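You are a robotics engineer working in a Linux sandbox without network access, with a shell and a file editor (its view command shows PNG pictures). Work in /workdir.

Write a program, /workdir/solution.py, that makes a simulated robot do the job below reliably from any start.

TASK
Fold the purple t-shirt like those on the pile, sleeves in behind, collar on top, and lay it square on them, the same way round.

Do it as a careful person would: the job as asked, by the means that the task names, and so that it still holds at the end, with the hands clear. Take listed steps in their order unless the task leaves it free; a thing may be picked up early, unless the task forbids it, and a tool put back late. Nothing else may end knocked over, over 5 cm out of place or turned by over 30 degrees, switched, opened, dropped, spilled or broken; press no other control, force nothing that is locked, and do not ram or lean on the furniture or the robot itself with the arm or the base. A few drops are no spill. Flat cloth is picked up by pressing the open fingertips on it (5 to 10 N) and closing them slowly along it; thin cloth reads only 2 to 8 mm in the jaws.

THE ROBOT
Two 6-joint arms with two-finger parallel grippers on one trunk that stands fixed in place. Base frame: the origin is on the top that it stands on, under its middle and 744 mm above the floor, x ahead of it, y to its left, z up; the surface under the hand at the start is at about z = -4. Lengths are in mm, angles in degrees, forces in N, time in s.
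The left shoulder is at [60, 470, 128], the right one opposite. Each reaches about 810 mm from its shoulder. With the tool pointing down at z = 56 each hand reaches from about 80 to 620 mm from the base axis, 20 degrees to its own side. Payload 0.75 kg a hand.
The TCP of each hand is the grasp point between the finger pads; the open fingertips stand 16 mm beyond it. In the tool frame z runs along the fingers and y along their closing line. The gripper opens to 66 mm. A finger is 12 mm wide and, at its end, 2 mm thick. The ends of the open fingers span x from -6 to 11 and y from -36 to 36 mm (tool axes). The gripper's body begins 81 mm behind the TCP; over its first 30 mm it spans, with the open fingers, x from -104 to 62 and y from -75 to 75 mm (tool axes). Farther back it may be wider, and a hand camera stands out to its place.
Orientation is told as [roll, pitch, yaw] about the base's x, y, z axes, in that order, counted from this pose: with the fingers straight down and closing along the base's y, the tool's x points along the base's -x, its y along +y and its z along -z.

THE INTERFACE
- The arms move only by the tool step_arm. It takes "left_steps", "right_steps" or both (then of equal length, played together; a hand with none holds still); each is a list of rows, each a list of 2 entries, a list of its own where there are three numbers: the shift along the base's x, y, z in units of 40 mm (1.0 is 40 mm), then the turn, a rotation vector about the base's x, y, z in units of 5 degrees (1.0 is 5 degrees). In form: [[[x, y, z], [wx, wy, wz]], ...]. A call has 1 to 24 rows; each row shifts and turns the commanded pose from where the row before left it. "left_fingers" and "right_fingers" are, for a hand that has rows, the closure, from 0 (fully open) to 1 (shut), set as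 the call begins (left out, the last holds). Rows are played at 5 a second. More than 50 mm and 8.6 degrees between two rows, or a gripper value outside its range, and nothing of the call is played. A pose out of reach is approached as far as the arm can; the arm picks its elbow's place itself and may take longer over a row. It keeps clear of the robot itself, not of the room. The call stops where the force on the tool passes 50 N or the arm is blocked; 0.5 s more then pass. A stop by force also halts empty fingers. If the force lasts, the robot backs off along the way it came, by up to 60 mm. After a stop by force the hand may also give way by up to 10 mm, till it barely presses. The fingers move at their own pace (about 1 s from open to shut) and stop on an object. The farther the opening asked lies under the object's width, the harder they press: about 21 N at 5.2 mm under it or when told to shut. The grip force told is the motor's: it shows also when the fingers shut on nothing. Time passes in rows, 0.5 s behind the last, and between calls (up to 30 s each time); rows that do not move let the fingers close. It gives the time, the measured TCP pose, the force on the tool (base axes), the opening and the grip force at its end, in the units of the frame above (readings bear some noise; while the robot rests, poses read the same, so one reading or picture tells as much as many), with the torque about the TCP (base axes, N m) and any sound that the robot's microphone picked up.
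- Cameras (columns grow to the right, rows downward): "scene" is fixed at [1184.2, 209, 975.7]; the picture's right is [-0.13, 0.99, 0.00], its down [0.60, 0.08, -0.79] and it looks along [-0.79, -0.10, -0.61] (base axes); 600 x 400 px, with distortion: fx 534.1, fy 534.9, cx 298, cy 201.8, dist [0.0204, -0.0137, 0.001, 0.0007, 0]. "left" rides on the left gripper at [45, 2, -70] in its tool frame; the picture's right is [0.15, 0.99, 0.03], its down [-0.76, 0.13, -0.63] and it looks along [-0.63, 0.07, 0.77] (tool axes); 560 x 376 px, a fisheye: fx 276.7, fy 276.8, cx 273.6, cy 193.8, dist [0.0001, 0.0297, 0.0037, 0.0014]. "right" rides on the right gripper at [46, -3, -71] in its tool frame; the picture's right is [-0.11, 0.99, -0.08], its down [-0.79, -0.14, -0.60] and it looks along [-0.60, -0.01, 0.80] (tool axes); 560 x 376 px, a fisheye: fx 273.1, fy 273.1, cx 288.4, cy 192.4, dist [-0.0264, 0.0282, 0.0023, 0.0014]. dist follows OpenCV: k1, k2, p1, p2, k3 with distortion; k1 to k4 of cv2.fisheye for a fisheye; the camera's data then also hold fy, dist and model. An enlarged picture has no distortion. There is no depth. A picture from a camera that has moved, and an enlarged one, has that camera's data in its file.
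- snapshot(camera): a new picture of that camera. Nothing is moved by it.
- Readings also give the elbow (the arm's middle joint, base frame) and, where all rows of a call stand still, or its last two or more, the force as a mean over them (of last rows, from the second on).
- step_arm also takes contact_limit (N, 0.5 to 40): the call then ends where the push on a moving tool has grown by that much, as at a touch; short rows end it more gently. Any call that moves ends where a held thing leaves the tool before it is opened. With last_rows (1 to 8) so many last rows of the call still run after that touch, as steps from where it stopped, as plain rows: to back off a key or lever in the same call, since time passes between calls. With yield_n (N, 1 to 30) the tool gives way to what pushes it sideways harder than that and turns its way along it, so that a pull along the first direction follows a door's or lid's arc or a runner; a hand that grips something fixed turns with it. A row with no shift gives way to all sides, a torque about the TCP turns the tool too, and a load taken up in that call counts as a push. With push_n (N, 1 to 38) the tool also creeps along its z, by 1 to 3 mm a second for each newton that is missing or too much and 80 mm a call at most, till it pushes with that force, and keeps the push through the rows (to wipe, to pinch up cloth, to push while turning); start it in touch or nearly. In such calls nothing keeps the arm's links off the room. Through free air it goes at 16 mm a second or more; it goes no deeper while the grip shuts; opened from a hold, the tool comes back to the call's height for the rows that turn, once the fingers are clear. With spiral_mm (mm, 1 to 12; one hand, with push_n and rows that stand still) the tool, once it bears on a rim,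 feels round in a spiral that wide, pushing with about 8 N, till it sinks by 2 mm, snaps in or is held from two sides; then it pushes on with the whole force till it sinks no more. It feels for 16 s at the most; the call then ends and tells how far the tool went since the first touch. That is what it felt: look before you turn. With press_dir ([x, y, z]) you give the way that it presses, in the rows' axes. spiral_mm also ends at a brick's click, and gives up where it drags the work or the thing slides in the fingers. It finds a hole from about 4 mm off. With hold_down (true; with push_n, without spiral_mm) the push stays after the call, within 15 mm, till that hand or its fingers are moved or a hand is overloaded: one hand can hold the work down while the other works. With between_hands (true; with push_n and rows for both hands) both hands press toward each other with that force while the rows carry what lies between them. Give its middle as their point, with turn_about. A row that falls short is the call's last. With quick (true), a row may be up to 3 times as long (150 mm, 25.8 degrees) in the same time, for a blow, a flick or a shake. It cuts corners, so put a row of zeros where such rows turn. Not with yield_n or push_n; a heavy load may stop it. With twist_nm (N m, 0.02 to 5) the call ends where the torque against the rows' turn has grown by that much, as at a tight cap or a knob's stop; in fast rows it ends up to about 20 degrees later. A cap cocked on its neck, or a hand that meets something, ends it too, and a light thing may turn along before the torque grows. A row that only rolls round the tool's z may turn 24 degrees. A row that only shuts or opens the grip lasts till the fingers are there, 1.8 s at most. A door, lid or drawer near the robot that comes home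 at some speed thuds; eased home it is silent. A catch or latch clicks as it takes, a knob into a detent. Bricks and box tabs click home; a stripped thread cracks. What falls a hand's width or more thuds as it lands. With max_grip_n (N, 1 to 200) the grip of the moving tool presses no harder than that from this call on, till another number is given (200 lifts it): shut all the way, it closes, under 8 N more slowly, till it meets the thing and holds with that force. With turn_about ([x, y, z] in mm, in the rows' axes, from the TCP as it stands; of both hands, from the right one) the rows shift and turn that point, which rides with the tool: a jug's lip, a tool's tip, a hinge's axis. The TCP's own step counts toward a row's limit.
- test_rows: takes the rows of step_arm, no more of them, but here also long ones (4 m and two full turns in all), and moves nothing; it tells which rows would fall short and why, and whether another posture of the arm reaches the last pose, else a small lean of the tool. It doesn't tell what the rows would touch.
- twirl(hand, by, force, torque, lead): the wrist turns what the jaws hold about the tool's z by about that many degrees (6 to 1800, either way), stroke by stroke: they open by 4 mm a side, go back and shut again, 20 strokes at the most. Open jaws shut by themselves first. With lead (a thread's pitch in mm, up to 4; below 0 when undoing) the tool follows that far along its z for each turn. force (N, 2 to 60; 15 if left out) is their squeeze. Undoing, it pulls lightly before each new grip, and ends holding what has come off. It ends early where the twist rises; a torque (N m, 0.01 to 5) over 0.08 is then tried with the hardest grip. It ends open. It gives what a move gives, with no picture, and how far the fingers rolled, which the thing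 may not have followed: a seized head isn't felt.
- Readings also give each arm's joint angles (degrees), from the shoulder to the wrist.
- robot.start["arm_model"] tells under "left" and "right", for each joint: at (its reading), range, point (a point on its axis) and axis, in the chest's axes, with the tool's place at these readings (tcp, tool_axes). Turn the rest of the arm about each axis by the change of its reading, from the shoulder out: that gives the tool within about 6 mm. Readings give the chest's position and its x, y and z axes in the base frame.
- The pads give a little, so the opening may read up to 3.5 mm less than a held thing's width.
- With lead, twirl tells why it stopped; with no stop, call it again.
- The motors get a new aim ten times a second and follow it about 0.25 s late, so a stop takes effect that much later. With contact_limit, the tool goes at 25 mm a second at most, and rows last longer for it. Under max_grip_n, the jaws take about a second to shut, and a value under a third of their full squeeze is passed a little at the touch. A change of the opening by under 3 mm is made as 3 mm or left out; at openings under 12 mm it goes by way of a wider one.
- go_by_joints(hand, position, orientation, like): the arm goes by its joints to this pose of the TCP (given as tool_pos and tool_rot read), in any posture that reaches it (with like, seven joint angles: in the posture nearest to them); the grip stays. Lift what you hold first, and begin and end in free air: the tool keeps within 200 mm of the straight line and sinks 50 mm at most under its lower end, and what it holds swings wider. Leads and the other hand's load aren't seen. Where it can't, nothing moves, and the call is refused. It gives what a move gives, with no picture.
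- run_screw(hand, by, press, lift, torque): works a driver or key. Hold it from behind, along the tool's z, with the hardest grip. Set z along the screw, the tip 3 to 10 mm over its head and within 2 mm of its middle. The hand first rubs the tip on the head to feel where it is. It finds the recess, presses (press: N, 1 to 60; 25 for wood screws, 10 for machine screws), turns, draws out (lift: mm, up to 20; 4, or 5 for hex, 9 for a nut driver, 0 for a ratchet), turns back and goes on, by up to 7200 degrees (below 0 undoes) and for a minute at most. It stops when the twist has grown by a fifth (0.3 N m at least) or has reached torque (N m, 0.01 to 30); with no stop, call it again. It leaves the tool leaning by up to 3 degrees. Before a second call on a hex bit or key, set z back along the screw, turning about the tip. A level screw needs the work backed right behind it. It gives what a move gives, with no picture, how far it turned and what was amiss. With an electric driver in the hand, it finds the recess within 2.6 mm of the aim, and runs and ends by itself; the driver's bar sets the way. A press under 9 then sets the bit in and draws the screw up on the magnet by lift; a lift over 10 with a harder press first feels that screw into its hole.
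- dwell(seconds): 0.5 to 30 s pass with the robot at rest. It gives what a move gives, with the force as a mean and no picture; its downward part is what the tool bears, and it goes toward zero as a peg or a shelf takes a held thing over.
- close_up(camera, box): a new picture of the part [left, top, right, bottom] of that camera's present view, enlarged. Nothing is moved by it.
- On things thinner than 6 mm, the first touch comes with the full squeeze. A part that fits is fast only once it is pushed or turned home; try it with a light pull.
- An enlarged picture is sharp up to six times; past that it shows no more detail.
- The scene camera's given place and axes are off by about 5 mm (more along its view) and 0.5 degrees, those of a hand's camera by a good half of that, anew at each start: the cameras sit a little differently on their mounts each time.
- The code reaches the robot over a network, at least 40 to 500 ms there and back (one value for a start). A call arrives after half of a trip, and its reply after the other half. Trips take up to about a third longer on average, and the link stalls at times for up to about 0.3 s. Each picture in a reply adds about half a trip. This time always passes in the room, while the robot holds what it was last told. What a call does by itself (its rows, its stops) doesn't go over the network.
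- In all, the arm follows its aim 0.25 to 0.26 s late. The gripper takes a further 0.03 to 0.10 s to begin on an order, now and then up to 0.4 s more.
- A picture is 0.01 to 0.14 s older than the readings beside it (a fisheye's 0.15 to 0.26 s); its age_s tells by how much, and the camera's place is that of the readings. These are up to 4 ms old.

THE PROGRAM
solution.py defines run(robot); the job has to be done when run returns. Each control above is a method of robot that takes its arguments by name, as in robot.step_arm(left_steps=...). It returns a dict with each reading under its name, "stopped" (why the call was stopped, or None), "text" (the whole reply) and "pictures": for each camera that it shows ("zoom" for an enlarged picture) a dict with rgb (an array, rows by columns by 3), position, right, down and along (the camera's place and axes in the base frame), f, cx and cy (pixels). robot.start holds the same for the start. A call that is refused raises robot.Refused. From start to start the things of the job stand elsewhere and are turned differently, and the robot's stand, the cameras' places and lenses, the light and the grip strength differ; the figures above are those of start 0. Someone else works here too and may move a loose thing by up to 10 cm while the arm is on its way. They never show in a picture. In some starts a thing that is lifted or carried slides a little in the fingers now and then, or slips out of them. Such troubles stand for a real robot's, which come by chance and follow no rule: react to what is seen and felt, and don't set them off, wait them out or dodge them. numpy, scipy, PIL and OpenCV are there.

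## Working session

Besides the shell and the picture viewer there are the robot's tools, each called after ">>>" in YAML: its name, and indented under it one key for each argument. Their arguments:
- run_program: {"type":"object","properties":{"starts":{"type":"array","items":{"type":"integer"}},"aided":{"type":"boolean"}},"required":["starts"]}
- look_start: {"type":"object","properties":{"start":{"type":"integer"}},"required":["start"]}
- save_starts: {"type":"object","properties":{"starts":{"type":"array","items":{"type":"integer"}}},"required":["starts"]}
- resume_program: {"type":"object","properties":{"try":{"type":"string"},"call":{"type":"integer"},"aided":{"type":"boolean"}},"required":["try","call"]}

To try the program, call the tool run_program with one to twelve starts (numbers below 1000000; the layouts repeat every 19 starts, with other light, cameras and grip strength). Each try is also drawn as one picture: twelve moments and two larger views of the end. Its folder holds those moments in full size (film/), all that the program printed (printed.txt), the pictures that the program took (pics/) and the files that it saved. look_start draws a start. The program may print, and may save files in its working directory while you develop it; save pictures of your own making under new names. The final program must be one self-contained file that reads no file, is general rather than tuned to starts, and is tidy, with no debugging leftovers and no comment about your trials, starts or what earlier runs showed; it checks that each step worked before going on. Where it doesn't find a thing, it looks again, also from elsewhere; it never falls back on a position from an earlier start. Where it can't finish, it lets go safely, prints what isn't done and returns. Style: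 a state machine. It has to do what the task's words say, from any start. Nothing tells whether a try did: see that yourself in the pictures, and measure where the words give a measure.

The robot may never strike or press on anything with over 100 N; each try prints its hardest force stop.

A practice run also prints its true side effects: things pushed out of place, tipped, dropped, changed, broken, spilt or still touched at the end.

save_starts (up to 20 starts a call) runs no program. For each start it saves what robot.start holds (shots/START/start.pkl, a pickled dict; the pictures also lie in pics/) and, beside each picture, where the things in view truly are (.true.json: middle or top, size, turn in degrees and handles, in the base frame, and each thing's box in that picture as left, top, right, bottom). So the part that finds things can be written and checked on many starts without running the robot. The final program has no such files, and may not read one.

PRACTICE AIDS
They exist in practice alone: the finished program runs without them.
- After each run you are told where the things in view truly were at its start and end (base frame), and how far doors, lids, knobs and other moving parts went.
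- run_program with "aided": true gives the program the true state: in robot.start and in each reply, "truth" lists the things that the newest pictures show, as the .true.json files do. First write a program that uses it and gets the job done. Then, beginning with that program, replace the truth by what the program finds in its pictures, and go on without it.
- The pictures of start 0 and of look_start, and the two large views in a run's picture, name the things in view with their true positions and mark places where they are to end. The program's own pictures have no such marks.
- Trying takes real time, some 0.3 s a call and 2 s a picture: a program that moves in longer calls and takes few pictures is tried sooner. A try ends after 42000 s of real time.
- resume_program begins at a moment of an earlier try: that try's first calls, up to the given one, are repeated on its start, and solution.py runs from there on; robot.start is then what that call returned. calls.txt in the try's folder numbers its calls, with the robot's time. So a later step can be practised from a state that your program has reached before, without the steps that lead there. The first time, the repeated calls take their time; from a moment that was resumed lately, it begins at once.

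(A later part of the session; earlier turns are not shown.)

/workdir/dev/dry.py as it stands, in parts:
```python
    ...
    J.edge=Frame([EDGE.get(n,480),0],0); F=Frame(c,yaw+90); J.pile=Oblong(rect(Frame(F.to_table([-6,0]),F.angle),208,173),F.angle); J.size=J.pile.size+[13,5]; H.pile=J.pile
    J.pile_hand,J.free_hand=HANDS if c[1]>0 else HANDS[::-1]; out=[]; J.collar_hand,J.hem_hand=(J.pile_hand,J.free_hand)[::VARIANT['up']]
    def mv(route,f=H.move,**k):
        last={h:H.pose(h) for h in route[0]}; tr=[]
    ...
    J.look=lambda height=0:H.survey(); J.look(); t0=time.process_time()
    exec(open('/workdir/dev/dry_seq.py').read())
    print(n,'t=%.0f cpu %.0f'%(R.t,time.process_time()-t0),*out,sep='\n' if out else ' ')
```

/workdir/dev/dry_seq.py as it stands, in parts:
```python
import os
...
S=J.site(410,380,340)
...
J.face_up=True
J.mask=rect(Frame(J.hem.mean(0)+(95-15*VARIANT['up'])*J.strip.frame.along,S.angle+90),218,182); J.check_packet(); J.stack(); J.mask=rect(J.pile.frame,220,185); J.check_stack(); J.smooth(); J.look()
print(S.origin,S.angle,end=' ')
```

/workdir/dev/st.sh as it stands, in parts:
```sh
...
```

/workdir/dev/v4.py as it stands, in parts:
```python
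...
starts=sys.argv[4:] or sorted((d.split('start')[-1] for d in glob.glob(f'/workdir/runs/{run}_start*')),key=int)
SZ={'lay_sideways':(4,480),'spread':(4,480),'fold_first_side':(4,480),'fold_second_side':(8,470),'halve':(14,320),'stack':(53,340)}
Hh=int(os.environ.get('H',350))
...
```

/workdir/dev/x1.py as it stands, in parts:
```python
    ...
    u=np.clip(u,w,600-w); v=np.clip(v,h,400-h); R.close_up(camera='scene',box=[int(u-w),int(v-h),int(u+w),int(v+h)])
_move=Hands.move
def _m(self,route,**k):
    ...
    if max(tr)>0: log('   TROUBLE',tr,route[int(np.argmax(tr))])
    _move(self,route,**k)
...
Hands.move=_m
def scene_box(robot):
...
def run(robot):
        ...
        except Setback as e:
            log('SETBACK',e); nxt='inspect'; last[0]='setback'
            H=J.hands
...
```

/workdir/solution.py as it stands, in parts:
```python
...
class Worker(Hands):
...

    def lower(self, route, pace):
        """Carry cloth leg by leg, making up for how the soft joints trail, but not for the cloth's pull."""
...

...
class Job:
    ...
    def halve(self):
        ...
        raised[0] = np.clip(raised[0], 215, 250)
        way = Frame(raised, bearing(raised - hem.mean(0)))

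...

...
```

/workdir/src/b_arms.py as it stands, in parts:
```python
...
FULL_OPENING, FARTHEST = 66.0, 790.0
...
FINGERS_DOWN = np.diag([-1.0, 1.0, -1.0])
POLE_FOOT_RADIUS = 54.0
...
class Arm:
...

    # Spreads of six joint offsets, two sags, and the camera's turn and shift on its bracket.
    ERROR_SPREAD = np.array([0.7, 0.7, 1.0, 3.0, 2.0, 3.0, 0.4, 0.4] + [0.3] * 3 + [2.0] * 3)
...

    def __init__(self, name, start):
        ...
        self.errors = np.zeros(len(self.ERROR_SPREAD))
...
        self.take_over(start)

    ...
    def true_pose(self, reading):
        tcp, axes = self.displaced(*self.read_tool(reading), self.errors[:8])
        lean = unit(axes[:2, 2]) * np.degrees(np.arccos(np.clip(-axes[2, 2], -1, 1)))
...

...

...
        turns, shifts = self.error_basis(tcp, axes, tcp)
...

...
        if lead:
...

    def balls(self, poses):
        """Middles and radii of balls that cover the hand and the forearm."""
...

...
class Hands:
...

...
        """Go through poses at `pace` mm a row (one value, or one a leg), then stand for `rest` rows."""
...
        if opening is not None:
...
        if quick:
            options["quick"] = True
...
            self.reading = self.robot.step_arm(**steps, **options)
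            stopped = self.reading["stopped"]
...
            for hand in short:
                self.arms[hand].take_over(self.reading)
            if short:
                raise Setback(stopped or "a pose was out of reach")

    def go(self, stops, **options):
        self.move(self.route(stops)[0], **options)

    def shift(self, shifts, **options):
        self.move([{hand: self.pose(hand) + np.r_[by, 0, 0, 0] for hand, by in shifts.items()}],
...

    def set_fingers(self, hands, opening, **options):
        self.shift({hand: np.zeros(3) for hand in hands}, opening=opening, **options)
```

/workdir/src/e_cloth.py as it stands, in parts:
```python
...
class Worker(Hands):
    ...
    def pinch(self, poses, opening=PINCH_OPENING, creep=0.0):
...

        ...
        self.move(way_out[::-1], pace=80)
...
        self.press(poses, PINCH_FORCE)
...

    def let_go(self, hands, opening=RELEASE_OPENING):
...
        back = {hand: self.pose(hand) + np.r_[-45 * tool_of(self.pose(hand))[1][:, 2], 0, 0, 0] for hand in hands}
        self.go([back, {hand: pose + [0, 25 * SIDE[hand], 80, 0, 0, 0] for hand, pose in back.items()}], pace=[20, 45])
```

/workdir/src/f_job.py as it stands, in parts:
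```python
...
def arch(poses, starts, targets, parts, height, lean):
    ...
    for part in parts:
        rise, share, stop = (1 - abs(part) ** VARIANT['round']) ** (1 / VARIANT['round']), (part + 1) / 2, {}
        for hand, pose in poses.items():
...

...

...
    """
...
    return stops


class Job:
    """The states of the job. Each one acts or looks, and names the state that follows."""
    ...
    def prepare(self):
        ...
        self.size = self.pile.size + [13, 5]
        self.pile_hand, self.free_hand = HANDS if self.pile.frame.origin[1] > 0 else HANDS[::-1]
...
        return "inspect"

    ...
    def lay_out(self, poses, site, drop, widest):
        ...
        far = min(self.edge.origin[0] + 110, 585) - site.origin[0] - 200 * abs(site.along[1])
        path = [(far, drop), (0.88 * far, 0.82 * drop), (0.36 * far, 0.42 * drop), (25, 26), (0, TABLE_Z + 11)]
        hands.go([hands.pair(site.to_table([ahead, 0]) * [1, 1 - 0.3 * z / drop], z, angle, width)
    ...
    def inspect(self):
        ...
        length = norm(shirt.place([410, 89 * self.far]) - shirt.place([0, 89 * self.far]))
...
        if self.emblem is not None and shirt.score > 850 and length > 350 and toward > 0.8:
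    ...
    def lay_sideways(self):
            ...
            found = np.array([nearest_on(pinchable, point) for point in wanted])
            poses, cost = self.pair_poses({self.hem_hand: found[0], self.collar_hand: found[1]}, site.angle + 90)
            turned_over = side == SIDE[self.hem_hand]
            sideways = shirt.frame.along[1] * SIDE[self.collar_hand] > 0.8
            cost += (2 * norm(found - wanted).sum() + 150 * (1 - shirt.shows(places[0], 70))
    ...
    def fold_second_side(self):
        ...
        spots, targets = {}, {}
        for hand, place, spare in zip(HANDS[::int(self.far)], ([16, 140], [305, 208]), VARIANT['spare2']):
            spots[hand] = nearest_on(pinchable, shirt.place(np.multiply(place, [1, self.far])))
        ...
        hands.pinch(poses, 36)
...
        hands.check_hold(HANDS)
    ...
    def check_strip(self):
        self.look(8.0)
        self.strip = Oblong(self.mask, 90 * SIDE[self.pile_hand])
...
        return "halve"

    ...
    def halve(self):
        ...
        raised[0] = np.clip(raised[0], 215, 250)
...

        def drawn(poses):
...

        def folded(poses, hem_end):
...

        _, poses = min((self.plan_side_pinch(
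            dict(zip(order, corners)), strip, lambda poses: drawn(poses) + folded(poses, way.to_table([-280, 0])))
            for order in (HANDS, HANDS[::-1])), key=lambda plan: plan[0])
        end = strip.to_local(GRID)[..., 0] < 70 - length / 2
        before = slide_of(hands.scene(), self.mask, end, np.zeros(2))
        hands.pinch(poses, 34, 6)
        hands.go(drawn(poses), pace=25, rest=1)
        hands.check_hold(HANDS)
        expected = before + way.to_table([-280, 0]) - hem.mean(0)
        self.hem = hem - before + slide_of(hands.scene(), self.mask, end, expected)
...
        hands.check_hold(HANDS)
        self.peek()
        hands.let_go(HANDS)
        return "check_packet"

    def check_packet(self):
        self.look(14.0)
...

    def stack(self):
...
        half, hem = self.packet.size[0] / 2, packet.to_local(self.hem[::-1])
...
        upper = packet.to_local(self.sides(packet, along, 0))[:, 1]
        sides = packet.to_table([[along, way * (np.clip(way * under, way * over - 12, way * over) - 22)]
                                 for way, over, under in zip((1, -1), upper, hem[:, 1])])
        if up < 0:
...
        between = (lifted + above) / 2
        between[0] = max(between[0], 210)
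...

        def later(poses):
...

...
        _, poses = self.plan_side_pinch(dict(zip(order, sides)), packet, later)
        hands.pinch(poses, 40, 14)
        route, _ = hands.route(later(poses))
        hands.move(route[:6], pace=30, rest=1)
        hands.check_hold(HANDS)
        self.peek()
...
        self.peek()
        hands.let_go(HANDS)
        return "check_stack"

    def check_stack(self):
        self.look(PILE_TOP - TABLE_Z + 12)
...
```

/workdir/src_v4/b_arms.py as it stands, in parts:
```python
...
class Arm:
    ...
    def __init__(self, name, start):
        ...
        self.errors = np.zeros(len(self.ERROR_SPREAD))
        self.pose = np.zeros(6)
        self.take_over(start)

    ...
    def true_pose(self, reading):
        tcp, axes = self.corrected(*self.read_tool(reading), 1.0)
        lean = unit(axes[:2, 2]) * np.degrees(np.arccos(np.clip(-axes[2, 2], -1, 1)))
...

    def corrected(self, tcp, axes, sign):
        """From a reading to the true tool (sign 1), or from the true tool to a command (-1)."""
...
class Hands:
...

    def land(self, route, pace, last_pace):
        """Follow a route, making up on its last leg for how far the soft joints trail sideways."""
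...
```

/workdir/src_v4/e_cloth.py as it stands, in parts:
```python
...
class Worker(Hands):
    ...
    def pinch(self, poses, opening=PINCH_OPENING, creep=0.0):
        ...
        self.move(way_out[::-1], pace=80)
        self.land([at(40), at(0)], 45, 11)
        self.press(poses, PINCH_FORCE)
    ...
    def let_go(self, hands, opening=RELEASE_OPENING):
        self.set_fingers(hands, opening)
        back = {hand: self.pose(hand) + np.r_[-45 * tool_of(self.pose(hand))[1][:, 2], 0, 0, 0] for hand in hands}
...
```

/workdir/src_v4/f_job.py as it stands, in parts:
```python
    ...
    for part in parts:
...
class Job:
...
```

```bash
cd /workdir && python - <<'E'
p='src/b_arms.py'; s=open(p).read()
s=s.replace('''    ERROR_SPREAD = np.array([0.7, 0.7, 1.0, 3.0, 2.0, 3.0, 0.4, 0.4] + [0.3] * 3 + [2.0] * 3)
''','''    ERROR_SPREAD = np.array([0.7, 0.7, 1.0, 3.0, 2.0, 3.0, 0.4, 0.4] + [0.3] * 3 + [2.0] * 3)
    # By how many degrees friction holds each joint back, and weight bends the shoulder and the elbow.
    FRICTION, SAG = np.array([0.25, 1.0, 0.55, 0.3, 0.3, 0.3]), np.array([0.8, 0.2])
''')
s=s.replace('''        self.pose = np.zeros(6)
        self.take_over(start)''','''        self.lead = np.zeros(6)
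        self.take_over(start)''')
s=s.replace('self.corrected(*self.read_tool(reading), 1.0)','self.displaced(*self.read_tool(reading), self.errors[:8])')
a=s.index('    def corrected('); b=s.index('    def balls(')
s=s[:a]+'''    def displaced(self, tcp, axes, offsets):
        """The tool after six joint offsets and two sags."""
        turns, shifts = self.error_basis(tcp, axes, tcp)
        return tcp + shifts[:, :8] @ offsets, rotation(turns[:, :8] @ offsets) @ axes

    def step_to(self, pose, lead):
        """The shift and the turn of the command that bring the true tool to this pose."""
        (old_tcp, old_axes), (tcp, axes) = tool_of(self.pose), tool_of(pose)
        if lead:
            joints = np.vstack(self.error_basis(tcp, axes, tcp))[:, :6]
            moved = np.linalg.pinv(joints) @ np.r_[turn_between(old_axes, axes), tcp - old_tcp]
            self.lead = (self.lead + 2 * moved).clip(-self.FRICTION, self.FRICTION)
        old_tcp, old_axes = self.commanded
        tcp, axes = self.displaced(tcp, axes, np.r_[self.lead, -self.SAG] - self.errors[:8])
        self.pose, self.commanded = pose, (tcp, axes)
        return np.array([tcp - old_tcp, turn_between(old_axes, axes)])

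'''+s[b:]
a=s.index('    def move('); b=s.index('    def go(')
s=s[:a]+'''    def move(self, route, pace=45.0, opening=None, rest=0, lead=True, **options):
        """Go through poses at `pace` mm a row (one value, or one a leg), then stand for `rest` rows."""
        hands, quick = list(route[0]), bool(np.max(pace) > 48)
        arms, rows = [self.arms[hand] for hand in hands], []
        for poses, stride in zip(route, np.broadcast_to(pace, len(route))):
            starts, ends = np.array([arm.pose for arm in arms]), np.array([poses[hand] for hand in hands])
            count = max(1, *norm((ends - starts)[:, :3]) / stride, *norm((ends - starts)[:, 3:]) / (18 if quick else 7.5))
            for between in np.linspace(starts, ends, int(np.ceil(count)) + 1)[1:]:
                row = np.array([arm.step_to(pose, lead) for arm, pose in zip(arms, between)])
                parts = 1 + int((norm(row) / ROW_LIMITS).max() / (3 if quick else 1))
                rows += [row / ROW_UNITS / parts] * parts
        rows = np.array(rows + [0 * rows[0]] * rest)
        if opening is not None:
            options.update({hand + "_fingers": 1 - opening / FULL_OPENING for hand in hands})
        if quick:
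            options["quick"] = True
        for first in range(0, len(rows), 24):
            steps = {hand + "_steps": rows[first:first + 24, i].tolist() for i, hand in enumerate(hands)}
            self.reading = self.robot.step_arm(**steps, **options)
            stopped = self.reading["stopped"]
            short = [hand for hand in hands if stopped or hand + " hand out of reach" in self.reading["text"]]
            for hand in short:
                self.arms[hand].take_over(self.reading)
            if short:
                raise Setback(stopped or "a pose was out of reach")

'''+s[b:]
a=s.index('    def land('); b=s.index('    def set_fingers(')
s=s[:a]+'''    def shift(self, shifts, **options):
        self.move([{hand: self.pose(hand) + np.r_[by, 0, 0, 0] for hand, by in shifts.items()}],
                  lead=False, **options)

'''+s[b:]
s=s.replace('''FINGERS_DOWN =''','''ROW_UNITS, ROW_LIMITS = np.array([[40.0], [5.0]]), np.array([49.5, 8.5])
FINGERS_DOWN =''',1)
open(p,'w').write(s)

p='src/e_cloth.py'; s=open(p).read()
a=s.index('    def lower('); b=s.index('    def let_go(')
s=s[:a]+s[b:]
s=s.replace("self.land([at(40), at(0)], 45, 11)","self.move([at(40), at(5)], pace=[35, 11])")
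s=s.replace('''        self.set_fingers(hands, opening)
        back =''','''        self.shift({hand: UP * opening / 2 * abs(tool_of(self.pose(hand))[1][2, 1]) for hand in hands}, opening=opening)
        back =''')
open(p,'w').write(s)

p='src/f_job.py'; s=open(p).read()
s=s.replace("(25, 22), (0, TABLE_Z + 4)]","(25, 26), (0, TABLE_Z + 11)]")
s=s.replace("hands.land(hands.route(later(poses))[0], 25, 15)","hands.go(later(poses), pace=25)")
s=s.replace('''        self.pile_hand, self.free_hand = HANDS if self.pile.frame.origin[1] > 0 else HANDS[::-1]
''','''        self.pile_hand, self.free_hand = HANDS if self.pile.frame.origin[1] > 0 else HANDS[::-1]
        self.collar_hand, self.hem_hand = (self.pile_hand, self.free_hand)[::VARIANT["up"]]
''')
s=s.replace("toward = shirt.frame.along[1] * SIDE[self.pile_hand]","toward = shirt.frame.along[1] * SIDE[self.collar_hand]")
s=s.replace("{self.free_hand: found[0], self.pile_hand: found[1]}","{self.hem_hand: found[0], self.collar_hand: found[1]}")
s=s.replace("side == SIDE[self.free_hand]","side == SIDE[self.hem_hand]").replace("sideways = shirt.frame.along[1] * SIDE[self.pile_hand]","sideways = shirt.frame.along[1] * SIDE[self.collar_hand]")
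s=s.replace("(1 - abs(part) ** 1.4) ** (1 / 1.4)","(1 - abs(part) ** VARIANT['round']) ** (1 / VARIANT['round'])")
s=s.replace("[305, 208]), (25, 45))","[305, 208]), VARIANT['spare2'])")
s=s.replace('''class Job:''','''def carried(poses, start, path, pull, tilt):
    """Stops for two pinches at the sides of a folded shirt.

    Its frame stands between the pinches and points to the nearer end. An entry of the path gives that
    frame, its height, the fingers' lean along it, and the angle by which the end is turned over.
    """
    stops = [{} for _ in path]
    for (hand, pose), (stop, (frame, z, lean, flip)) in itertools.product(poses.items(), zip(stops, path)):
        aside = start.to_local(pose[:2])[1]
        out = np.sign(aside)
        stop[hand] = np.r_[frame.to_table([0, aside + pull * out]), z,
                           pose[3] + wrap(frame.angle - start.angle) - out * flip,
                           lean * frame.along - tilt * out * frame.across]
    return stops


class Job:''')
a=s.index('        way = Frame(raised, bearing'); b=s.index('    def check_packet(self):')
s=s[:a]+'''        start, way = Frame(corners.mean(0), strip.angle), Frame(raised, strip.angle)

        def drawn(poses):
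            return carried(poses, start, [(Frame(0.7 * start.origin + 0.3 * raised, strip.angle), 100, 0, 20),
                                          (way, flap, 0, 45)], 2, 10)

        def folded(poses, hem_end):
            line, flip = Frame(hem_end, bearing(raised - hem_end)), VARIANT["flip3"]
            return carried(poses, start, [
                (Frame(line.to_table([VARIANT["short"] + part * flap, 0]), line.angle), 22 + 0.8 * part * flap,
                 30 - 20 * part, flip - part * (flip - 80)) for part in (1.0, 0.7, 0.4, 0.15, 0.0)], 2, 10)

        _, poses = min((self.plan_side_pinch(
            dict(zip(order, corners)), strip, lambda poses: drawn(poses) + folded(poses, way.to_table([-280, 0])))
            for order in (HANDS, HANDS[::-1])), key=lambda plan: plan[0])
        end = strip.to_local(GRID)[..., 0] < 70 - length / 2
        before = slide_of(hands.scene(), self.mask, end, np.zeros(2))
        hands.pinch(poses, 34, 6)
        hands.go(drawn(poses), pace=25, rest=1)
        hands.check_hold(HANDS)
        expected = before + way.to_table([-280, 0]) - hem.mean(0)
        self.hem = hem - before + slide_of(hands.scene(), self.mask, end, expected)
        hands.go(folded(poses, self.hem.mean(0)), pace=22)
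        hands.check_hold(HANDS)
        self.peek()
        hands.let_go(HANDS)
        return "check_packet"

'''+s[b:]
a=s.index('    def stack(self):')
s=s[:a]+'''    def stack(self):
        hands, pile, packet, up = self.hands, self.pile.frame, self.packet.frame, VARIANT["up"]
        half, hem = self.packet.size[0] / 2, packet.to_local(self.hem[::-1])
        along = min(hem[:, 0].mean() - 20, half - 45) if up > 0 else half - 45
        upper = packet.to_local(self.sides(packet, along, 0))[:, 1]
        sides = packet.to_table([[along, way * (np.clip(way * under, way * over - 12, way * over) - 22)]
                                 for way, over, under in zip((1, -1), upper, hem[:, 1])])
        if up < 0:
            sides = self.sides(packet, along, 26)
        start, drop = Frame(sides.mean(0), packet.angle), along + half
        turn = wrap(bearing(up * pile.along) - packet.angle)
        last = Frame(pile.to_table([4 + along, up * packet.to_local(start.origin)[1]]), pile.angle)
        high = PILE_TOP + drop + 20
        lifted, above = start.to_table([-0.6 * drop, 0]), last.to_table([-VARIANT["back"] * drop, 0])
        between = (lifted + above) / 2
        between[0] = max(between[0], 210)
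        places = [start.to_table([-10, 0]), lifted, (lifted + between) / 2, between, (between + above) / 2, above,
                  *last.to_table([[-0.85 * VARIANT["back"] * drop, 0], [-0.5 * VARIANT["back"] * drop, 0], [-25, 0], [0, 0]])]
        heights = [70] + [high] * 5 + [PILE_TOP + z for z in (0.85 * drop, 0.55 * drop, 42, 16)]
        parts = [0, 0, 0.25, 0.5, 0.75] + [1] * 5
        leans = [20] + [45] * 6 + [30, 30, 20] if up > 0 else [0] + [15] * 9
        flips = [0] + [VARIANT["flip4"]] * 7 + [VARIANT["flip4"] / 2, 0] if up > 0 else [20] + [75] * 5 + [85, 110, VARIANT["flip4"], VARIANT["flip4"]]
        path = list(zip([Frame(place, packet.angle + part * turn) for place, part in zip(places, parts)], heights, leans, flips))

        def later(poses):
            return [hands.within_reach(stop) for stop in carried(poses, start, path, VARIANT["pull"], 25)]

        order = HANDS if up * pile.along[0] > 0 else HANDS[::-1]
        _, poses = self.plan_side_pinch(dict(zip(order, sides)), packet, later)
        hands.pinch(poses, 40, 14)
        route, _ = hands.route(later(poses))
        hands.move(route[:6], pace=30, rest=1)
        hands.check_hold(HANDS)
        self.peek()
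        hands.move(route[6:], pace=18)
        self.peek()
        hands.let_go(HANDS)
        return "check_stack"

    def check_stack(self):
        self.look(PILE_TOP - TABLE_Z + 12)
        self.peek(np.r_[self.pile.frame.origin, 50])
        self.packet = Oblong(self.mask, self.pile.frame.angle)
        return "smooth"

    def smooth(self):
        hands, pile = self.hands, self.packet.frame
        stops = []
        for along in (-65, 30):
            for aside, z in ((30, 70), (30, 14), (100, 14), (100, 70)) if VARIANT["stroke"] else (
                    (30, 70), (30, 10), (30, 60), (68, 60), (68, 10), (68, 70)):
                stops.append({hand: np.r_[pile.to_table([along, out * aside]), PILE_TOP + z,
                                          wrap(pile.angle, 180) - 90 * SIDE[hand], -20 * out * pile.across]
                              for hand, out in zip(HANDS, np.sign(pile.along[0]) * np.array([1, -1]))})
        hands.stand_by(opening=FULL_OPENING)
        hands.go([{hand: pose + [0, 0, 80, 0, 0, 0] for hand, pose in stops[0].items()}], pace=80)
        hands.go(stops, pace=22)
        hands.let_go(HANDS, FULL_OPENING)
        return "check_stack"
'''
s=s.replace('''        self.strip = Oblong(self.mask, 90 * SIDE[self.pile_hand])
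''','''        self.strip = Oblong(self.mask, 90 * SIDE[self.pile_hand])
        self.peek(np.r_[self.strip.frame.origin, 10], 270)
''')
open(p,'w').write(s)

p='dev/x1.py'; s=open(p).read()
a=s.index('_land=Hands.land'); b=s.index('_move=Hands.move')
s=s[:a]+s[b:]
s=s.replace("    return _move(self,route,**k)\n","    _move(self,route,**k)\n    if np.max(k.get('pace',45))<40 and len(route)>1: log('   landed',{h:(p,self.tip(h)-p[:3]) for h,p in route[-1].items()})\n")
open(p,'w').write(s)
p='dev/dry.py'; s=open(p).read()
s=s.replace("; out=[]\n","; out=[]; J.collar_hand,J.hem_hand=(J.pile_hand,J.free_hand)[::VARIANT['up']]\n")
open(p,'w').write(s)
p='dev/dry_seq.py'; s=open(p).read()
s=s.replace("way=SIDE[J.pile_hand]","way=SIDE[J.collar_hand]").replace("J.stack(); J.look()","J.stack(); J.mask=rect(J.pile.frame,220,185); J.check_stack(); J.smooth(); J.look()").replace("J.hem.mean(0)+80*","J.hem.mean(0)+(95-15*VARIANT['up'])*")
open(p,'w').write(s)
E
cat > dev/e13.py <<'E'
VARIANT={}
STARTS=[0,4,6,18,9,7,20,8,12,15,13,3]
LIMIT={'spread':2,'lay_sideways':4,'fold_first_side':2,'smooth':1}; WALL=3000
def variant(n):
    import os
    i=STARTS.index(n) if n in STARTS else n
    up=int(os.environ.get('UP',[1,-1][i%2])); j=i//2
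    return dict(up=up, scoop=8, round=[1.4,1.0][j%2], spare2=[(30,45),(15,25)][j%2], short=5 if up>0 else 35, flip3=[160,120][j//3%2] if up>0 else 120,
                flip4=[0,35][j//2%2] if up>0 else [160,130][j//2%2], back=[0.85,1.15][(j+j//2)%2], pull=7, stroke=j//3%2)
E
UP=1 sh dev/dry.sh e13; UP=-1 sh dev/dry.sh e13
```

```text
[135. -80.] 0.0 0
t=119 cpu 5
 smooth [0, 9] {'left': ([339 333 187 -99 -3 -20.]), 'right': ([330 273 187 81 19 71.])}
[135. 110.] 0.0 1 t=119 cpu 5
[105. -90.] 0.0 2 t=117 cpu 5
[ 135. -130.] -5.0 3 t=118 cpu 5
[ 135. -120.] 0.0 4 t=118 cpu 5
[135. 120.] 0.0 5 t=120 cpu 5
[135. 80.] 0.0 6
t=117 cpu 5
 smooth [0, 13] {'left': ([ 212 -322 187 -68 -0 -86.]), 'right': ([ 234 -377 187 112 -8 19.])}
 smooth [15, 13, 16, 19, 17, 14, 4, 0, 0, 1, 0, 0, 0, 6, 5, 6, 5, 6, 0, 0, 0, 0, 0, 0] {'left': ([ 212 -322 47 -68 19 -71.]), 'right': ([ 234 -377 47 112 -8 19.])}
[135. 80.] 0.0 7
t=117 cpu 5
 smooth [0, 31] {'left': ([ 233 -339 187 -56 22 -83.]), 'right': ([ 267 -389 187 124 -11 17.])}
 smooth [31, 31, 31, 33, 32, 31, 20, 3, 3, 3, 3, 4, 6, 9, 11, 10, 8, 9, 1, 0, 0, 0, 0, 0] {'left': ([ 233 -339 47 -56 19 -71.]), 'right': ([ 267 -389 47 124 -11 17.])}
[ 85. -120.] 0.0 8 t=115 cpu 5
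[ 165. -120.] 0.0 9 t=117 cpu 5
[ 125. -130.] -5.0 10 t=119 cpu 5
[135. -80.] 0.0 11
t=115 cpu 5
 smooth [0, 12] {'left': ([331 339 187 -73 6 -19.]), 'right': ([349 282 187 107 43 74.])}
 smooth [13, 15, 17, 28, 3, 0, 0, 0, 0, 0, 0, 0, 0, 0, 0, 0] {'left': ([331 339 51 -73 6 -19.]), 'right': ([349 282 51 107 19 71.])}
[ 85. -120.] 0.0 12 t=114 cpu 5
[ 135. -100.] 0.0 13 t=117 cpu 5
[105. -80.] 0.0 14
t=117 cpu 5
 smooth [0, 11] {'left': ([356 335 187 -87 1 -20.]), 'right': ([358 275 187 93 43 74.])}
 smooth [10, 12, 16, 15, 13, 11, 4, 0, 0, 0, 0, 0, 0, 0, 0, 0, 0, 0, 0, 0, 0, 0, 0, 0] {'left': ([356 335 47 -87 1 -20.]), 'right': ([358 275 47 93 19 71.])}
[135. -80.] 0.0 15 t=116 cpu 5
[135. -80.] 0.0 16
t=116 cpu 5
 smooth [0, 19] {'left': ([330 346 187 -70 7 -19.]), 'right': ([350 289 187 110 43 74.])}
 smooth [18, 21, 20, 38, 21, 20, 12, 4, 2, 6, 2, 3, 2, 0, 0, 0, 0, 0, 0, 0, 0, 0, 0, 0] {'left': ([330 346 47 -70 7 -19.]), 'right': ([350 289 47 110 19 71.])}
[ 115. -100.] 0.0 17 t=116 cpu 6
[ 145. -130.] -5.0 18 t=121 cpu 5
[135. -80.] 0.0 0
t=119 cpu 5
 smooth [0, 9] {'left': ([339 333 187 -99 -3 -20.]), 'right': ([330 273 187 81 19 71.])}
[135. 110.] 0.0 1 t=118 cpu 5
[105. -90.] 0.0 2 t=118 cpu 5
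[ 135. -130.] -5.0 3 t=117 cpu 5
[ 135. -120.] 0.0 4 t=118 cpu 5
[135. 120.] 0.0 5 t=120 cpu 5
[135. 80.] 0.0 6
t=121 cpu 5
 stack [0, 0, 0, 0, 4, 6, 8, 13] {'left': ([ 318 -233 53 182 -0 -74.]), 'right': ([ 373 -367 53 42 -23 18.])}
 smooth [0, 13] {'left': ([ 212 -322 187 -68 -0 -86.]), 'right': ([ 234 -377 187 112 -8 19.])}
 smooth [15, 13, 16, 19, 17, 14, 4, 0, 0, 1, 0, 0, 0, 6, 5, 6, 5, 6, 0, 0, 0, 0, 0, 0] {'left': ([ 212 -322 47 -68 19 -71.]), 'right': ([ 234 -377 47 112 -8 19.])}
[135. 80.] 0.0 7
t=121 cpu 5
 stack [3, 12, 4, 0, 0, 5, 0, 9] {'left': ([ 178 -309 184 119 -22 -83.]), 'right': ([ 258 -430 184 129 -26 12.])}
 let_go<<lambda><stack [11, 12] {'left': ([ 320 -230 66 164 -0 -64.]), 'right': ([ 401 -351 60 84 -26 12.])}
 smooth [0, 31] {'left': ([ 233 -339 187 -56 22 -83.]), 'right': ([ 267 -389 187 124 -11 17.])}
 smooth [31, 31, 31, 33, 32, 31, 20, 3, 3, 3, 3, 4, 6, 9, 11, 10, 8, 9, 1, 0, 0, 0, 0, 0] {'left': ([ 233 -339 47 -56 19 -71.]), 'right': ([ 267 -389 47 124 -11 17.])}
[ 85. -120.] 0.0 8 t=115 cpu 4
[ 165. -120.] 0.0 9 t=118 cpu 4
[ 125. -130.] -5.0 10 t=117 cpu 5
[135. -80.] 0.0 11
t=117 cpu 5
 smooth [0, 12] {'left': ([331 339 187 -73 6 -19.]), 'right': ([349 282 187 107 43 74.])}
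 smooth [13, 15, 17, 28, 3, 0, 0, 0, 0, 0, 0, 0, 0, 0, 0, 0] {'left': ([331 339 51 -73 6 -19.]), 'right': ([349 282 51 107 19 71.])}
[ 85. -120.] 0.0 12 t=115 cpu 5
[ 135. -100.] 0.0 13 t=117 cpu 5
[105. -80.] 0.0 14
t=117 cpu 5
 smooth [0, 11] {'left': ([356 335 187 -87 1 -20.]), 'right': ([358 275 187 93 43 74.])}
 smooth [10, 12, 16, 15, 13, 11, 4, 0, 0, 0, 0, 0, 0, 0, 0, 0, 0, 0, 0, 0, 0, 0, 0, 0] {'left': ([356 335 47 -87 1 -20.]), 'right': ([358 275 47 93 19 71.])}
[135. -80.] 0.0 15
t=116 cpu 5
 let_go<<lambda><stack [4, 0, 11, 16] {'left': ([ 230 404 180 -171 8 -14.]), 'right': ([188 166 166 329 37 64.])}
[135. -80.] 0.0 16
t=119 cpu 5
 smooth [0, 19] {'left': ([330 346 187 -70 7 -19.]), 'right': ([350 289 187 110 43 74.])}
 smooth [18, 21, 20, 38, 21, 20, 12, 4, 2, 6, 2, 3, 2, 0, 0, 0, 0, 0, 0, 0, 0, 0, 0, 0] {'left': ([330 346 47 -70 7 -19.]), 'right': ([350 289 47 110 19 71.])}
[ 115. -100.] 0.0 17 t=118 cpu 5
[ 145. -130.] -5.0 18 t=119 cpu 5
```

```bash
cd /workdir && sed -i "s/log('SETBACK',e); nxt='inspect'; last\[0\]='setback'/log('SETBACK',e); nxt='done' if state in('smooth','stack') else 'inspect'; last[0]='setback'/" dev/x1.py && cat src/*.py dev/dbg.py dev/x1.py dev/e13.py > solution.py; python -c "import solution"
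```

```text
(no output)
```

>>> run_program:
  starts: [0,4,6,18,9,7,20,8,12,15,13,3]
  aided: true

```text
start 0: the program ran to its end; ended at 250 s after 141 calls; force stops 0; side effects: none; picture: runs/018_start0/film.png
truly, at the start (base frame, mm): purple t-shirt middle [264.0, -166.0, 21.0], its own corners (two of the hem, then the upper outer ends) [[248.0, -156.0, -3.0], [271.0, -219.0, -3.0], [286.0, -258.0, 1.0], [213.0, -81.0, -4.0]], the middle of its top edge [243.0, -279.0, -3.0], 24% lying open; folded t-shirt middle [264.0, 314.0, 27.0], turned 81.0 degrees; folded t-shirt middle [255.0, 316.0, 6.0], turned 78.0 degrees
truly, at the end (base frame, mm): purple t-shirt middle [288.0, 306.0, 50.0], its own corners (two of the hem, then the upper outer ends) [[192.0, 274.0, 39.0], [268.0, 247.0, 41.0], [262.0, 396.0, 38.0], [344.0, 229.0, 39.0]], the middle of its top edge [163.0, 282.0, 39.0], 31% lying open

start 4: the program ran to its end; ended at 245 s after 157 calls; force stops 0; side effects: none; picture: runs/018_start4/film.png
truly, at the start (base frame, mm): purple t-shirt middle [282.0, -137.0, 21.0], its own corners (two of the hem, then the upper outer ends) [[267.0, -125.0, -4.0], [283.0, -190.0, -4.0], [293.0, -231.0, 0.0], [239.0, -47.0, -4.0]], the middle of its top edge [249.0, -247.0, -4.0], 24% lying open; folded t-shirt middle [183.0, 228.0, 26.0], turned 95.0 degrees; folded t-shirt middle [171.0, 220.0, 5.0], turned 93.0 degrees
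truly, at the end (base frame, mm): purple t-shirt middle [228.0, 186.0, 35.0], its own corners (two of the hem, then the upper outer ends) [[99.0, 188.0, 53.0], [106.0, 313.0, 43.0], [268.0, 127.0, 45.0], [318.0, 150.0, 29.0]], the middle of its top edge [338.0, 69.0, -3.0], 42% lying open

start 6: the program ran to its end; ended at 239 s after 152 calls; force stops 0; side effects: none; picture: runs/018_start6/film.png
truly, at the start (base frame, mm): purple t-shirt middle [210.0, 207.0, 23.0], its own corners (two of the hem, then the upper outer ends) [[228.0, 201.0, -2.0], [192.0, 257.0, -2.0], [169.0, 292.0, 2.0], [279.0, 136.0, -2.0]], the middle of its top edge [206.0, 322.0, -2.0], 24% lying open; folded t-shirt middle [288.0, -322.0, 28.0], turned -68.0 degrees; folded t-shirt middle [296.0, -309.0, 7.0], turned -71.0 degrees
truly, at the end (base frame, mm): purple t-shirt middle [226.0, -307.0, 38.0], its own corners (two of the hem, then the upper outer ends) [[170.0, -181.0, 3.0], [213.0, -197.0, 14.0], [254.0, -475.0, -2.0], [215.0, -265.0, 49.0]], the middle of its top edge [365.0, -310.0, 40.0], 41% lying open; folded t-shirt middle [288.0, -322.0, 28.0], turned -68.0 degrees; folded t-shirt middle [296.0, -309.0, 7.0], turned -71.0 degrees

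start 18: the program ran to its end; ended at 265 s after 155 calls; force stops 0; side effects: none; picture: runs/018_start18/film.png
truly, at the start (base frame, mm): purple t-shirt middle [223.0, -172.0, 21.0], its own corners (two of the hem, then the upper outer ends) [[205.0, -166.0, -3.0], [242.0, -222.0, -3.0], [266.0, -257.0, 1.0], [153.0, -103.0, -4.0]], the middle of its top edge [230.0, -287.0, -3.0], 24% lying open; folded t-shirt middle [200.0, 238.0, 27.0], turned 64.0 degrees; folded t-shirt middle [191.0, 234.0, 5.0], turned 61.0 degrees
truly, at the end (base frame, mm): purple t-shirt middle [246.0, 278.0, 51.0], its own corners (two of the hem, then the upper outer ends) [[118.0, 252.0, 52.0], [173.0, 321.0, 64.0], [280.0, 239.0, 55.0], [272.0, 331.0, 68.0]], the middle of its top edge [222.0, 249.0, 70.0], 29% lying open

start 9: the program ran to its end; ended at 260 s after 178 calls; force stops 0; side effects: none; picture: runs/018_start9/film.png
truly, at the start (base frame, mm): purple t-shirt middle [216.0, -266.0, 16.0], its own corners (two of the hem, then the upper outer ends) [[198.0, -259.0, -9.0], [231.0, -317.0, -8.0], [252.0, -354.0, -4.0], [151.0, -191.0, -9.0]], the middle of its top edge [214.0, -381.0, -8.0], 24% lying open; folded t-shirt middle [168.0, 229.0, 21.0], turned 113.0 degrees; folded t-shirt middle [160.0, 217.0, 0.0], turned 110.0 degrees
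truly, at the end (base frame, mm): purple t-shirt middle [190.0, 232.0, 43.0], its own corners (two of the hem, then the upper outer ends) [[113.0, 146.0, 33.0], [247.0, 173.0, 36.0], [94.0, 321.0, -4.0], [267.0, 217.0, 59.0]], the middle of its top edge [92.0, 144.0, 37.0], 31% lying open

start 7: the program ran to its end; ended at 275 s after 170 calls; force stops 0; side effects: none; picture: runs/018_start7/film.png
truly, at the start (base frame, mm): purple t-shirt middle [225.0, 194.0, 24.0], its own corners (two of the hem, then the upper outer ends) [[244.0, 190.0, 0.0], [202.0, 243.0, 0.0], [176.0, 275.0, 4.0], [300.0, 130.0, 0.0]], the middle of its top edge [210.0, 308.0, 0.0], 24% lying open; folded t-shirt middle [309.0, -325.0, 30.0], turned -56.0 degrees; folded t-shirt middle [315.0, -320.0, 9.0], turned -59.0 degrees
truly, at the end (base frame, mm): purple t-shirt middle [295.0, -339.0, 56.0], its own corners (two of the hem, then the upper outer ends) [[301.0, -285.0, 42.0], [396.0, -367.0, 50.0], [301.0, -317.0, 45.0], [230.0, -278.0, 47.0]], the middle of its top edge [379.0, -261.0, 49.0], 32% lying open; folded t-shirt middle [309.0, -325.0, 30.0], turned -56.0 degrees; folded t-shirt middle [315.0, -320.0, 9.0], turned -59.0 degrees

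start 20: the program ran to its end; ended at 315 s after 164 calls; force stops 0; side effects: none; picture: runs/018_start20/film.png
truly, at the start (base frame, mm): purple t-shirt middle [240.0, 282.0, 19.0], its own corners (two of the hem, then the upper outer ends) [[258.0, 274.0, -6.0], [227.0, 334.0, -6.0], [208.0, 371.0, -2.0], [301.0, 204.0, -6.0]], the middle of its top edge [247.0, 397.0, -6.0], 24% lying open; folded t-shirt middle [141.0, -242.0, 24.0], turned -113.0 degrees; folded t-shirt middle [150.0, -242.0, 3.0], turned -116.0 degrees
truly, at the end (base frame, mm): purple t-shirt middle [135.0, -175.0, 27.0], its own corners (two of the hem, then the upper outer ends) [[162.0, -60.0, -1.0], [219.0, -79.0, 2.0], [19.0, -303.0, 20.0], [191.0, -139.0, 19.0]], the middle of its top edge [171.0, -279.0, 49.0], 37% lying open

start 8: the program ran to its end; ended at 238 s after 158 calls; force stops 0; side effects: kid tee is still touched; picture: runs/018_start8/film.png
truly, at the start (base frame, mm): purple t-shirt middle [112.0, -152.0, 25.0], its own corners (two of the hem, then the upper outer ends) [[99.0, -138.0, 0.0], [105.0, -205.0, 1.0], [109.0, -247.0, 5.0], [85.0, -57.0, 0.0]], the middle of its top edge [62.0, -256.0, 1.0], 24% lying open
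truly, at the end (base frame, mm): purple t-shirt middle [131.0, 291.0, 52.0], its own corners (two of the hem, then the upper outer ends) [[48.0, 177.0, 61.0], [26.0, 289.0, 71.0], [137.0, 258.0, 55.0], [130.0, 304.0, 64.0]], the middle of its top edge [119.0, 375.0, 49.0], 30% lying open; folded t-shirt middle [135.0, 225.0, 30.0], turned 102.0 degrees; folded t-shirt middle [125.0, 216.0, 9.0], turned 99.0 degrees

start 12: the program ran to its end; ended at 227 s after 144 calls; force stops 0; side effects: none; picture: runs/018_start12/film.png
truly, at the start (base frame, mm): purple t-shirt middle [118.0, -214.0, 17.0], its own corners (two of the hem, then the upper outer ends) [[99.0, -213.0, -7.0], [150.0, -256.0, -7.0], [183.0, -283.0, -3.0], [31.0, -166.0, -8.0]], the middle of its top edge [157.0, -322.0, -7.0], 24% lying open; folded t-shirt middle [115.0, 228.0, 23.0], turned 95.0 degrees; folded t-shirt middle [103.0, 221.0, 2.0], turned 92.0 degrees
truly, at the end (base frame, mm): purple t-shirt middle [141.0, 163.0, 33.0], its own corners (two of the hem, then the upper outer ends) [[192.0, 75.0, 1.0], [122.0, 100.0, -3.0], [127.0, 238.0, 43.0], [134.0, 151.0, 45.0]], the middle of its top edge [3.0, 156.0, 25.0], 32% lying open

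start 15: the program ran to its end; ended at 219 s after 142 calls; force stops 0; side effects: none; picture: runs/018_start15/film.png
truly, at the start (base frame, mm): purple t-shirt middle [212.0, -200.0, 25.0], its own corners (two of the hem, then the upper outer ends) [[197.0, -189.0, 1.0], [216.0, -253.0, 1.0], [229.0, -294.0, 5.0], [166.0, -113.0, 1.0]], the middle of its top edge [185.0, -312.0, 1.0], 24% lying open; folded t-shirt middle [283.0, 284.0, 31.0], turned 79.0 degrees; folded t-shirt middle [273.0, 289.0, 10.0], turned 77.0 degrees
truly, at the end (base frame, mm): purple t-shirt middle [298.0, 323.0, 62.0], its own corners (two of the hem, then the upper outer ends) [[198.0, 261.0, 57.0], [215.0, 380.0, 64.0], [327.0, 304.0, 59.0], [291.0, 341.0, 82.0]], the middle of its top edge [258.0, 303.0, 61.0], 25% lying open; folded t-shirt middle [281.0, 283.0, 31.0], turned 80.0 degrees; folded t-shirt middle [272.0, 287.0, 10.0], turned 77.0 degrees

start 13: the program ran to its end; ended at 227 s after 144 calls; force stops 0; side effects: none; picture: runs/018_start13/film.png
truly, at the start (base frame, mm): purple t-shirt middle [260.0, -225.0, 25.0], its own corners (two of the hem, then the upper outer ends) [[242.0, -225.0, 1.0], [292.0, -268.0, 1.0], [325.0, -295.0, 5.0], [174.0, -177.0, 1.0]], the middle of its top edge [299.0, -334.0, 1.0], 24% lying open; folded t-shirt middle [210.0, 253.0, 31.0], turned 87.0 degrees; folded t-shirt middle [200.0, 255.0, 10.0], turned 84.0 degrees
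truly, at the end (base frame, mm): purple t-shirt middle [216.0, 214.0, 44.0], its own corners (two of the hem, then the upper outer ends) [[122.0, 189.0, 51.0], [126.0, 275.0, 48.0], [209.0, 248.0, 47.0], [265.0, 141.0, 1.0]], the middle of its top edge [106.0, 203.0, 44.0], 29% lying open

start 3: the program ran to its end; ended at 251 s after 166 calls; force stops 0; side effects: none; picture: runs/018_start3/film.png
truly, at the start (base frame, mm): purple t-shirt middle [229.0, -240.0, 21.0], its own corners (two of the hem, then the upper outer ends) [[213.0, -229.0, -3.0], [234.0, -293.0, -3.0], [247.0, -333.0, 1.0], [180.0, -154.0, -4.0]], the middle of its top edge [205.0, -352.0, -3.0], 24% lying open; folded t-shirt middle [250.0, 224.0, 27.0], turned 71.0 degrees; folded t-shirt middle [240.0, 225.0, 6.0], turned 68.0 degrees
truly, at the end (base frame, mm): purple t-shirt middle [223.0, 119.0, 51.0], its own corners (two of the hem, then the upper outer ends) [[152.0, 75.0, 41.0], [219.0, 202.0, 63.0], [210.0, 106.0, 53.0], [210.0, 136.0, 54.0]], the middle of its top edge [109.0, 130.0, 41.0], 28% lying open
```

```bash
cd /workdir && sh dev/st.sh 018; cd dev; sed -i "s/'stack':(53,340)/'stack':(53,340),'smooth':(53,340)/" v4.py; python t21.py 018 | head -12; python v4.py 018 0.8 fold_second_side,halve,stack 0 4 6 18 9 7 20 8 12 15 13 3
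```

```text
== 0: spread;lay_sideways;fold_first_side;fold_second_side;halve;stack;smooth;LIMIT smooth;
== 3: spread;lay_sideways;lay_sideways;fold_first_side;fold_second_side;halve;stack;smooth;LIMIT smooth;
== 4: spread;lay_sideways;lay_sideways;fold_first_side;fold_second_side;halve;stack;smooth;LIMIT smooth;
== 6: spread;lay_sideways;lay_sideways;fold_first_side;fold_second_side;halve;stack;smooth;SETBACK a pose was out of reach;SETBACK2 a pose was out of reach;
== 7: spread;lay_sideways;lay_sideways;lay_sideways;fold_first_side;fold_second_side;halve;stack;smooth;SETBACK a pose was out of reach;
== 8: spread;lay_sideways;lay_sideways;fold_first_side;fold_second_side;halve;stack;smooth;SETBACK a pose was out of reach;
== 9: spread;lay_sideways;SETBACK  4 (left hand): the held thing left the tool;spread;fold_first_side;fold_second_side;halve;stack;smooth;LIMIT smooth;
== 12: spread;lay_sideways;fold_first_side;fold_second_side;halve;stack;smooth;LIMIT smooth;
== 13: spread;lay_sideways;fold_first_side;fold_second_side;halve;stack;smooth;LIMIT smooth;
== 15: spread;lay_sideways;lay_sideways;fold_first_side;fold_second_side;halve;stack;SETBACK a pose was out of reach;SETBACK2 a pose was out of reach;
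== 18: spread;lay_sideways;lay_sideways;fold_first_side;fold_second_side;halve;stack;smooth;LIMIT smooth;
== 20: spread;lay_sideways;lay_sideways;fold_first_side;fold_second_side;halve;stack;smooth;LIMIT smooth;
018_start0 fold_second_side 8/39 halve 16/61 stack 58/100 smooth 54/89
018_start3 fold_second_side 8/46 halve 15/57 stack 58/84 smooth 55/80
018_start4 fold_second_side 6/27 halve 12/54 stack 41/82 smooth 39/74
018_start6 fold_second_side 7/39 halve 14/47 stack 40/73
018_start7 fold_second_side 8/46 halve 17/63 stack 56/89
018_start8 fold_second_side 7/36 halve 12/43 stack 57/123
018_start9 setback 23/70 fold_second_side 7/29 halve 16/50 stack 54/107 smooth 52/99
018_start12 fold_second_side 7/37 halve 15/56 stack 48/83 smooth 41/88
018_start13 fold_second_side 6/34 halve 12/47 stack 52/85 smooth 43/74
018_start15 fold_second_side 7/35 halve 13/52
018_start18 fold_second_side 8/42 halve 14/51 stack 63/100 smooth 55/90
018_start20 fold_second_side 6/34 halve 13/56 stack 38/75 smooth 33/72
```

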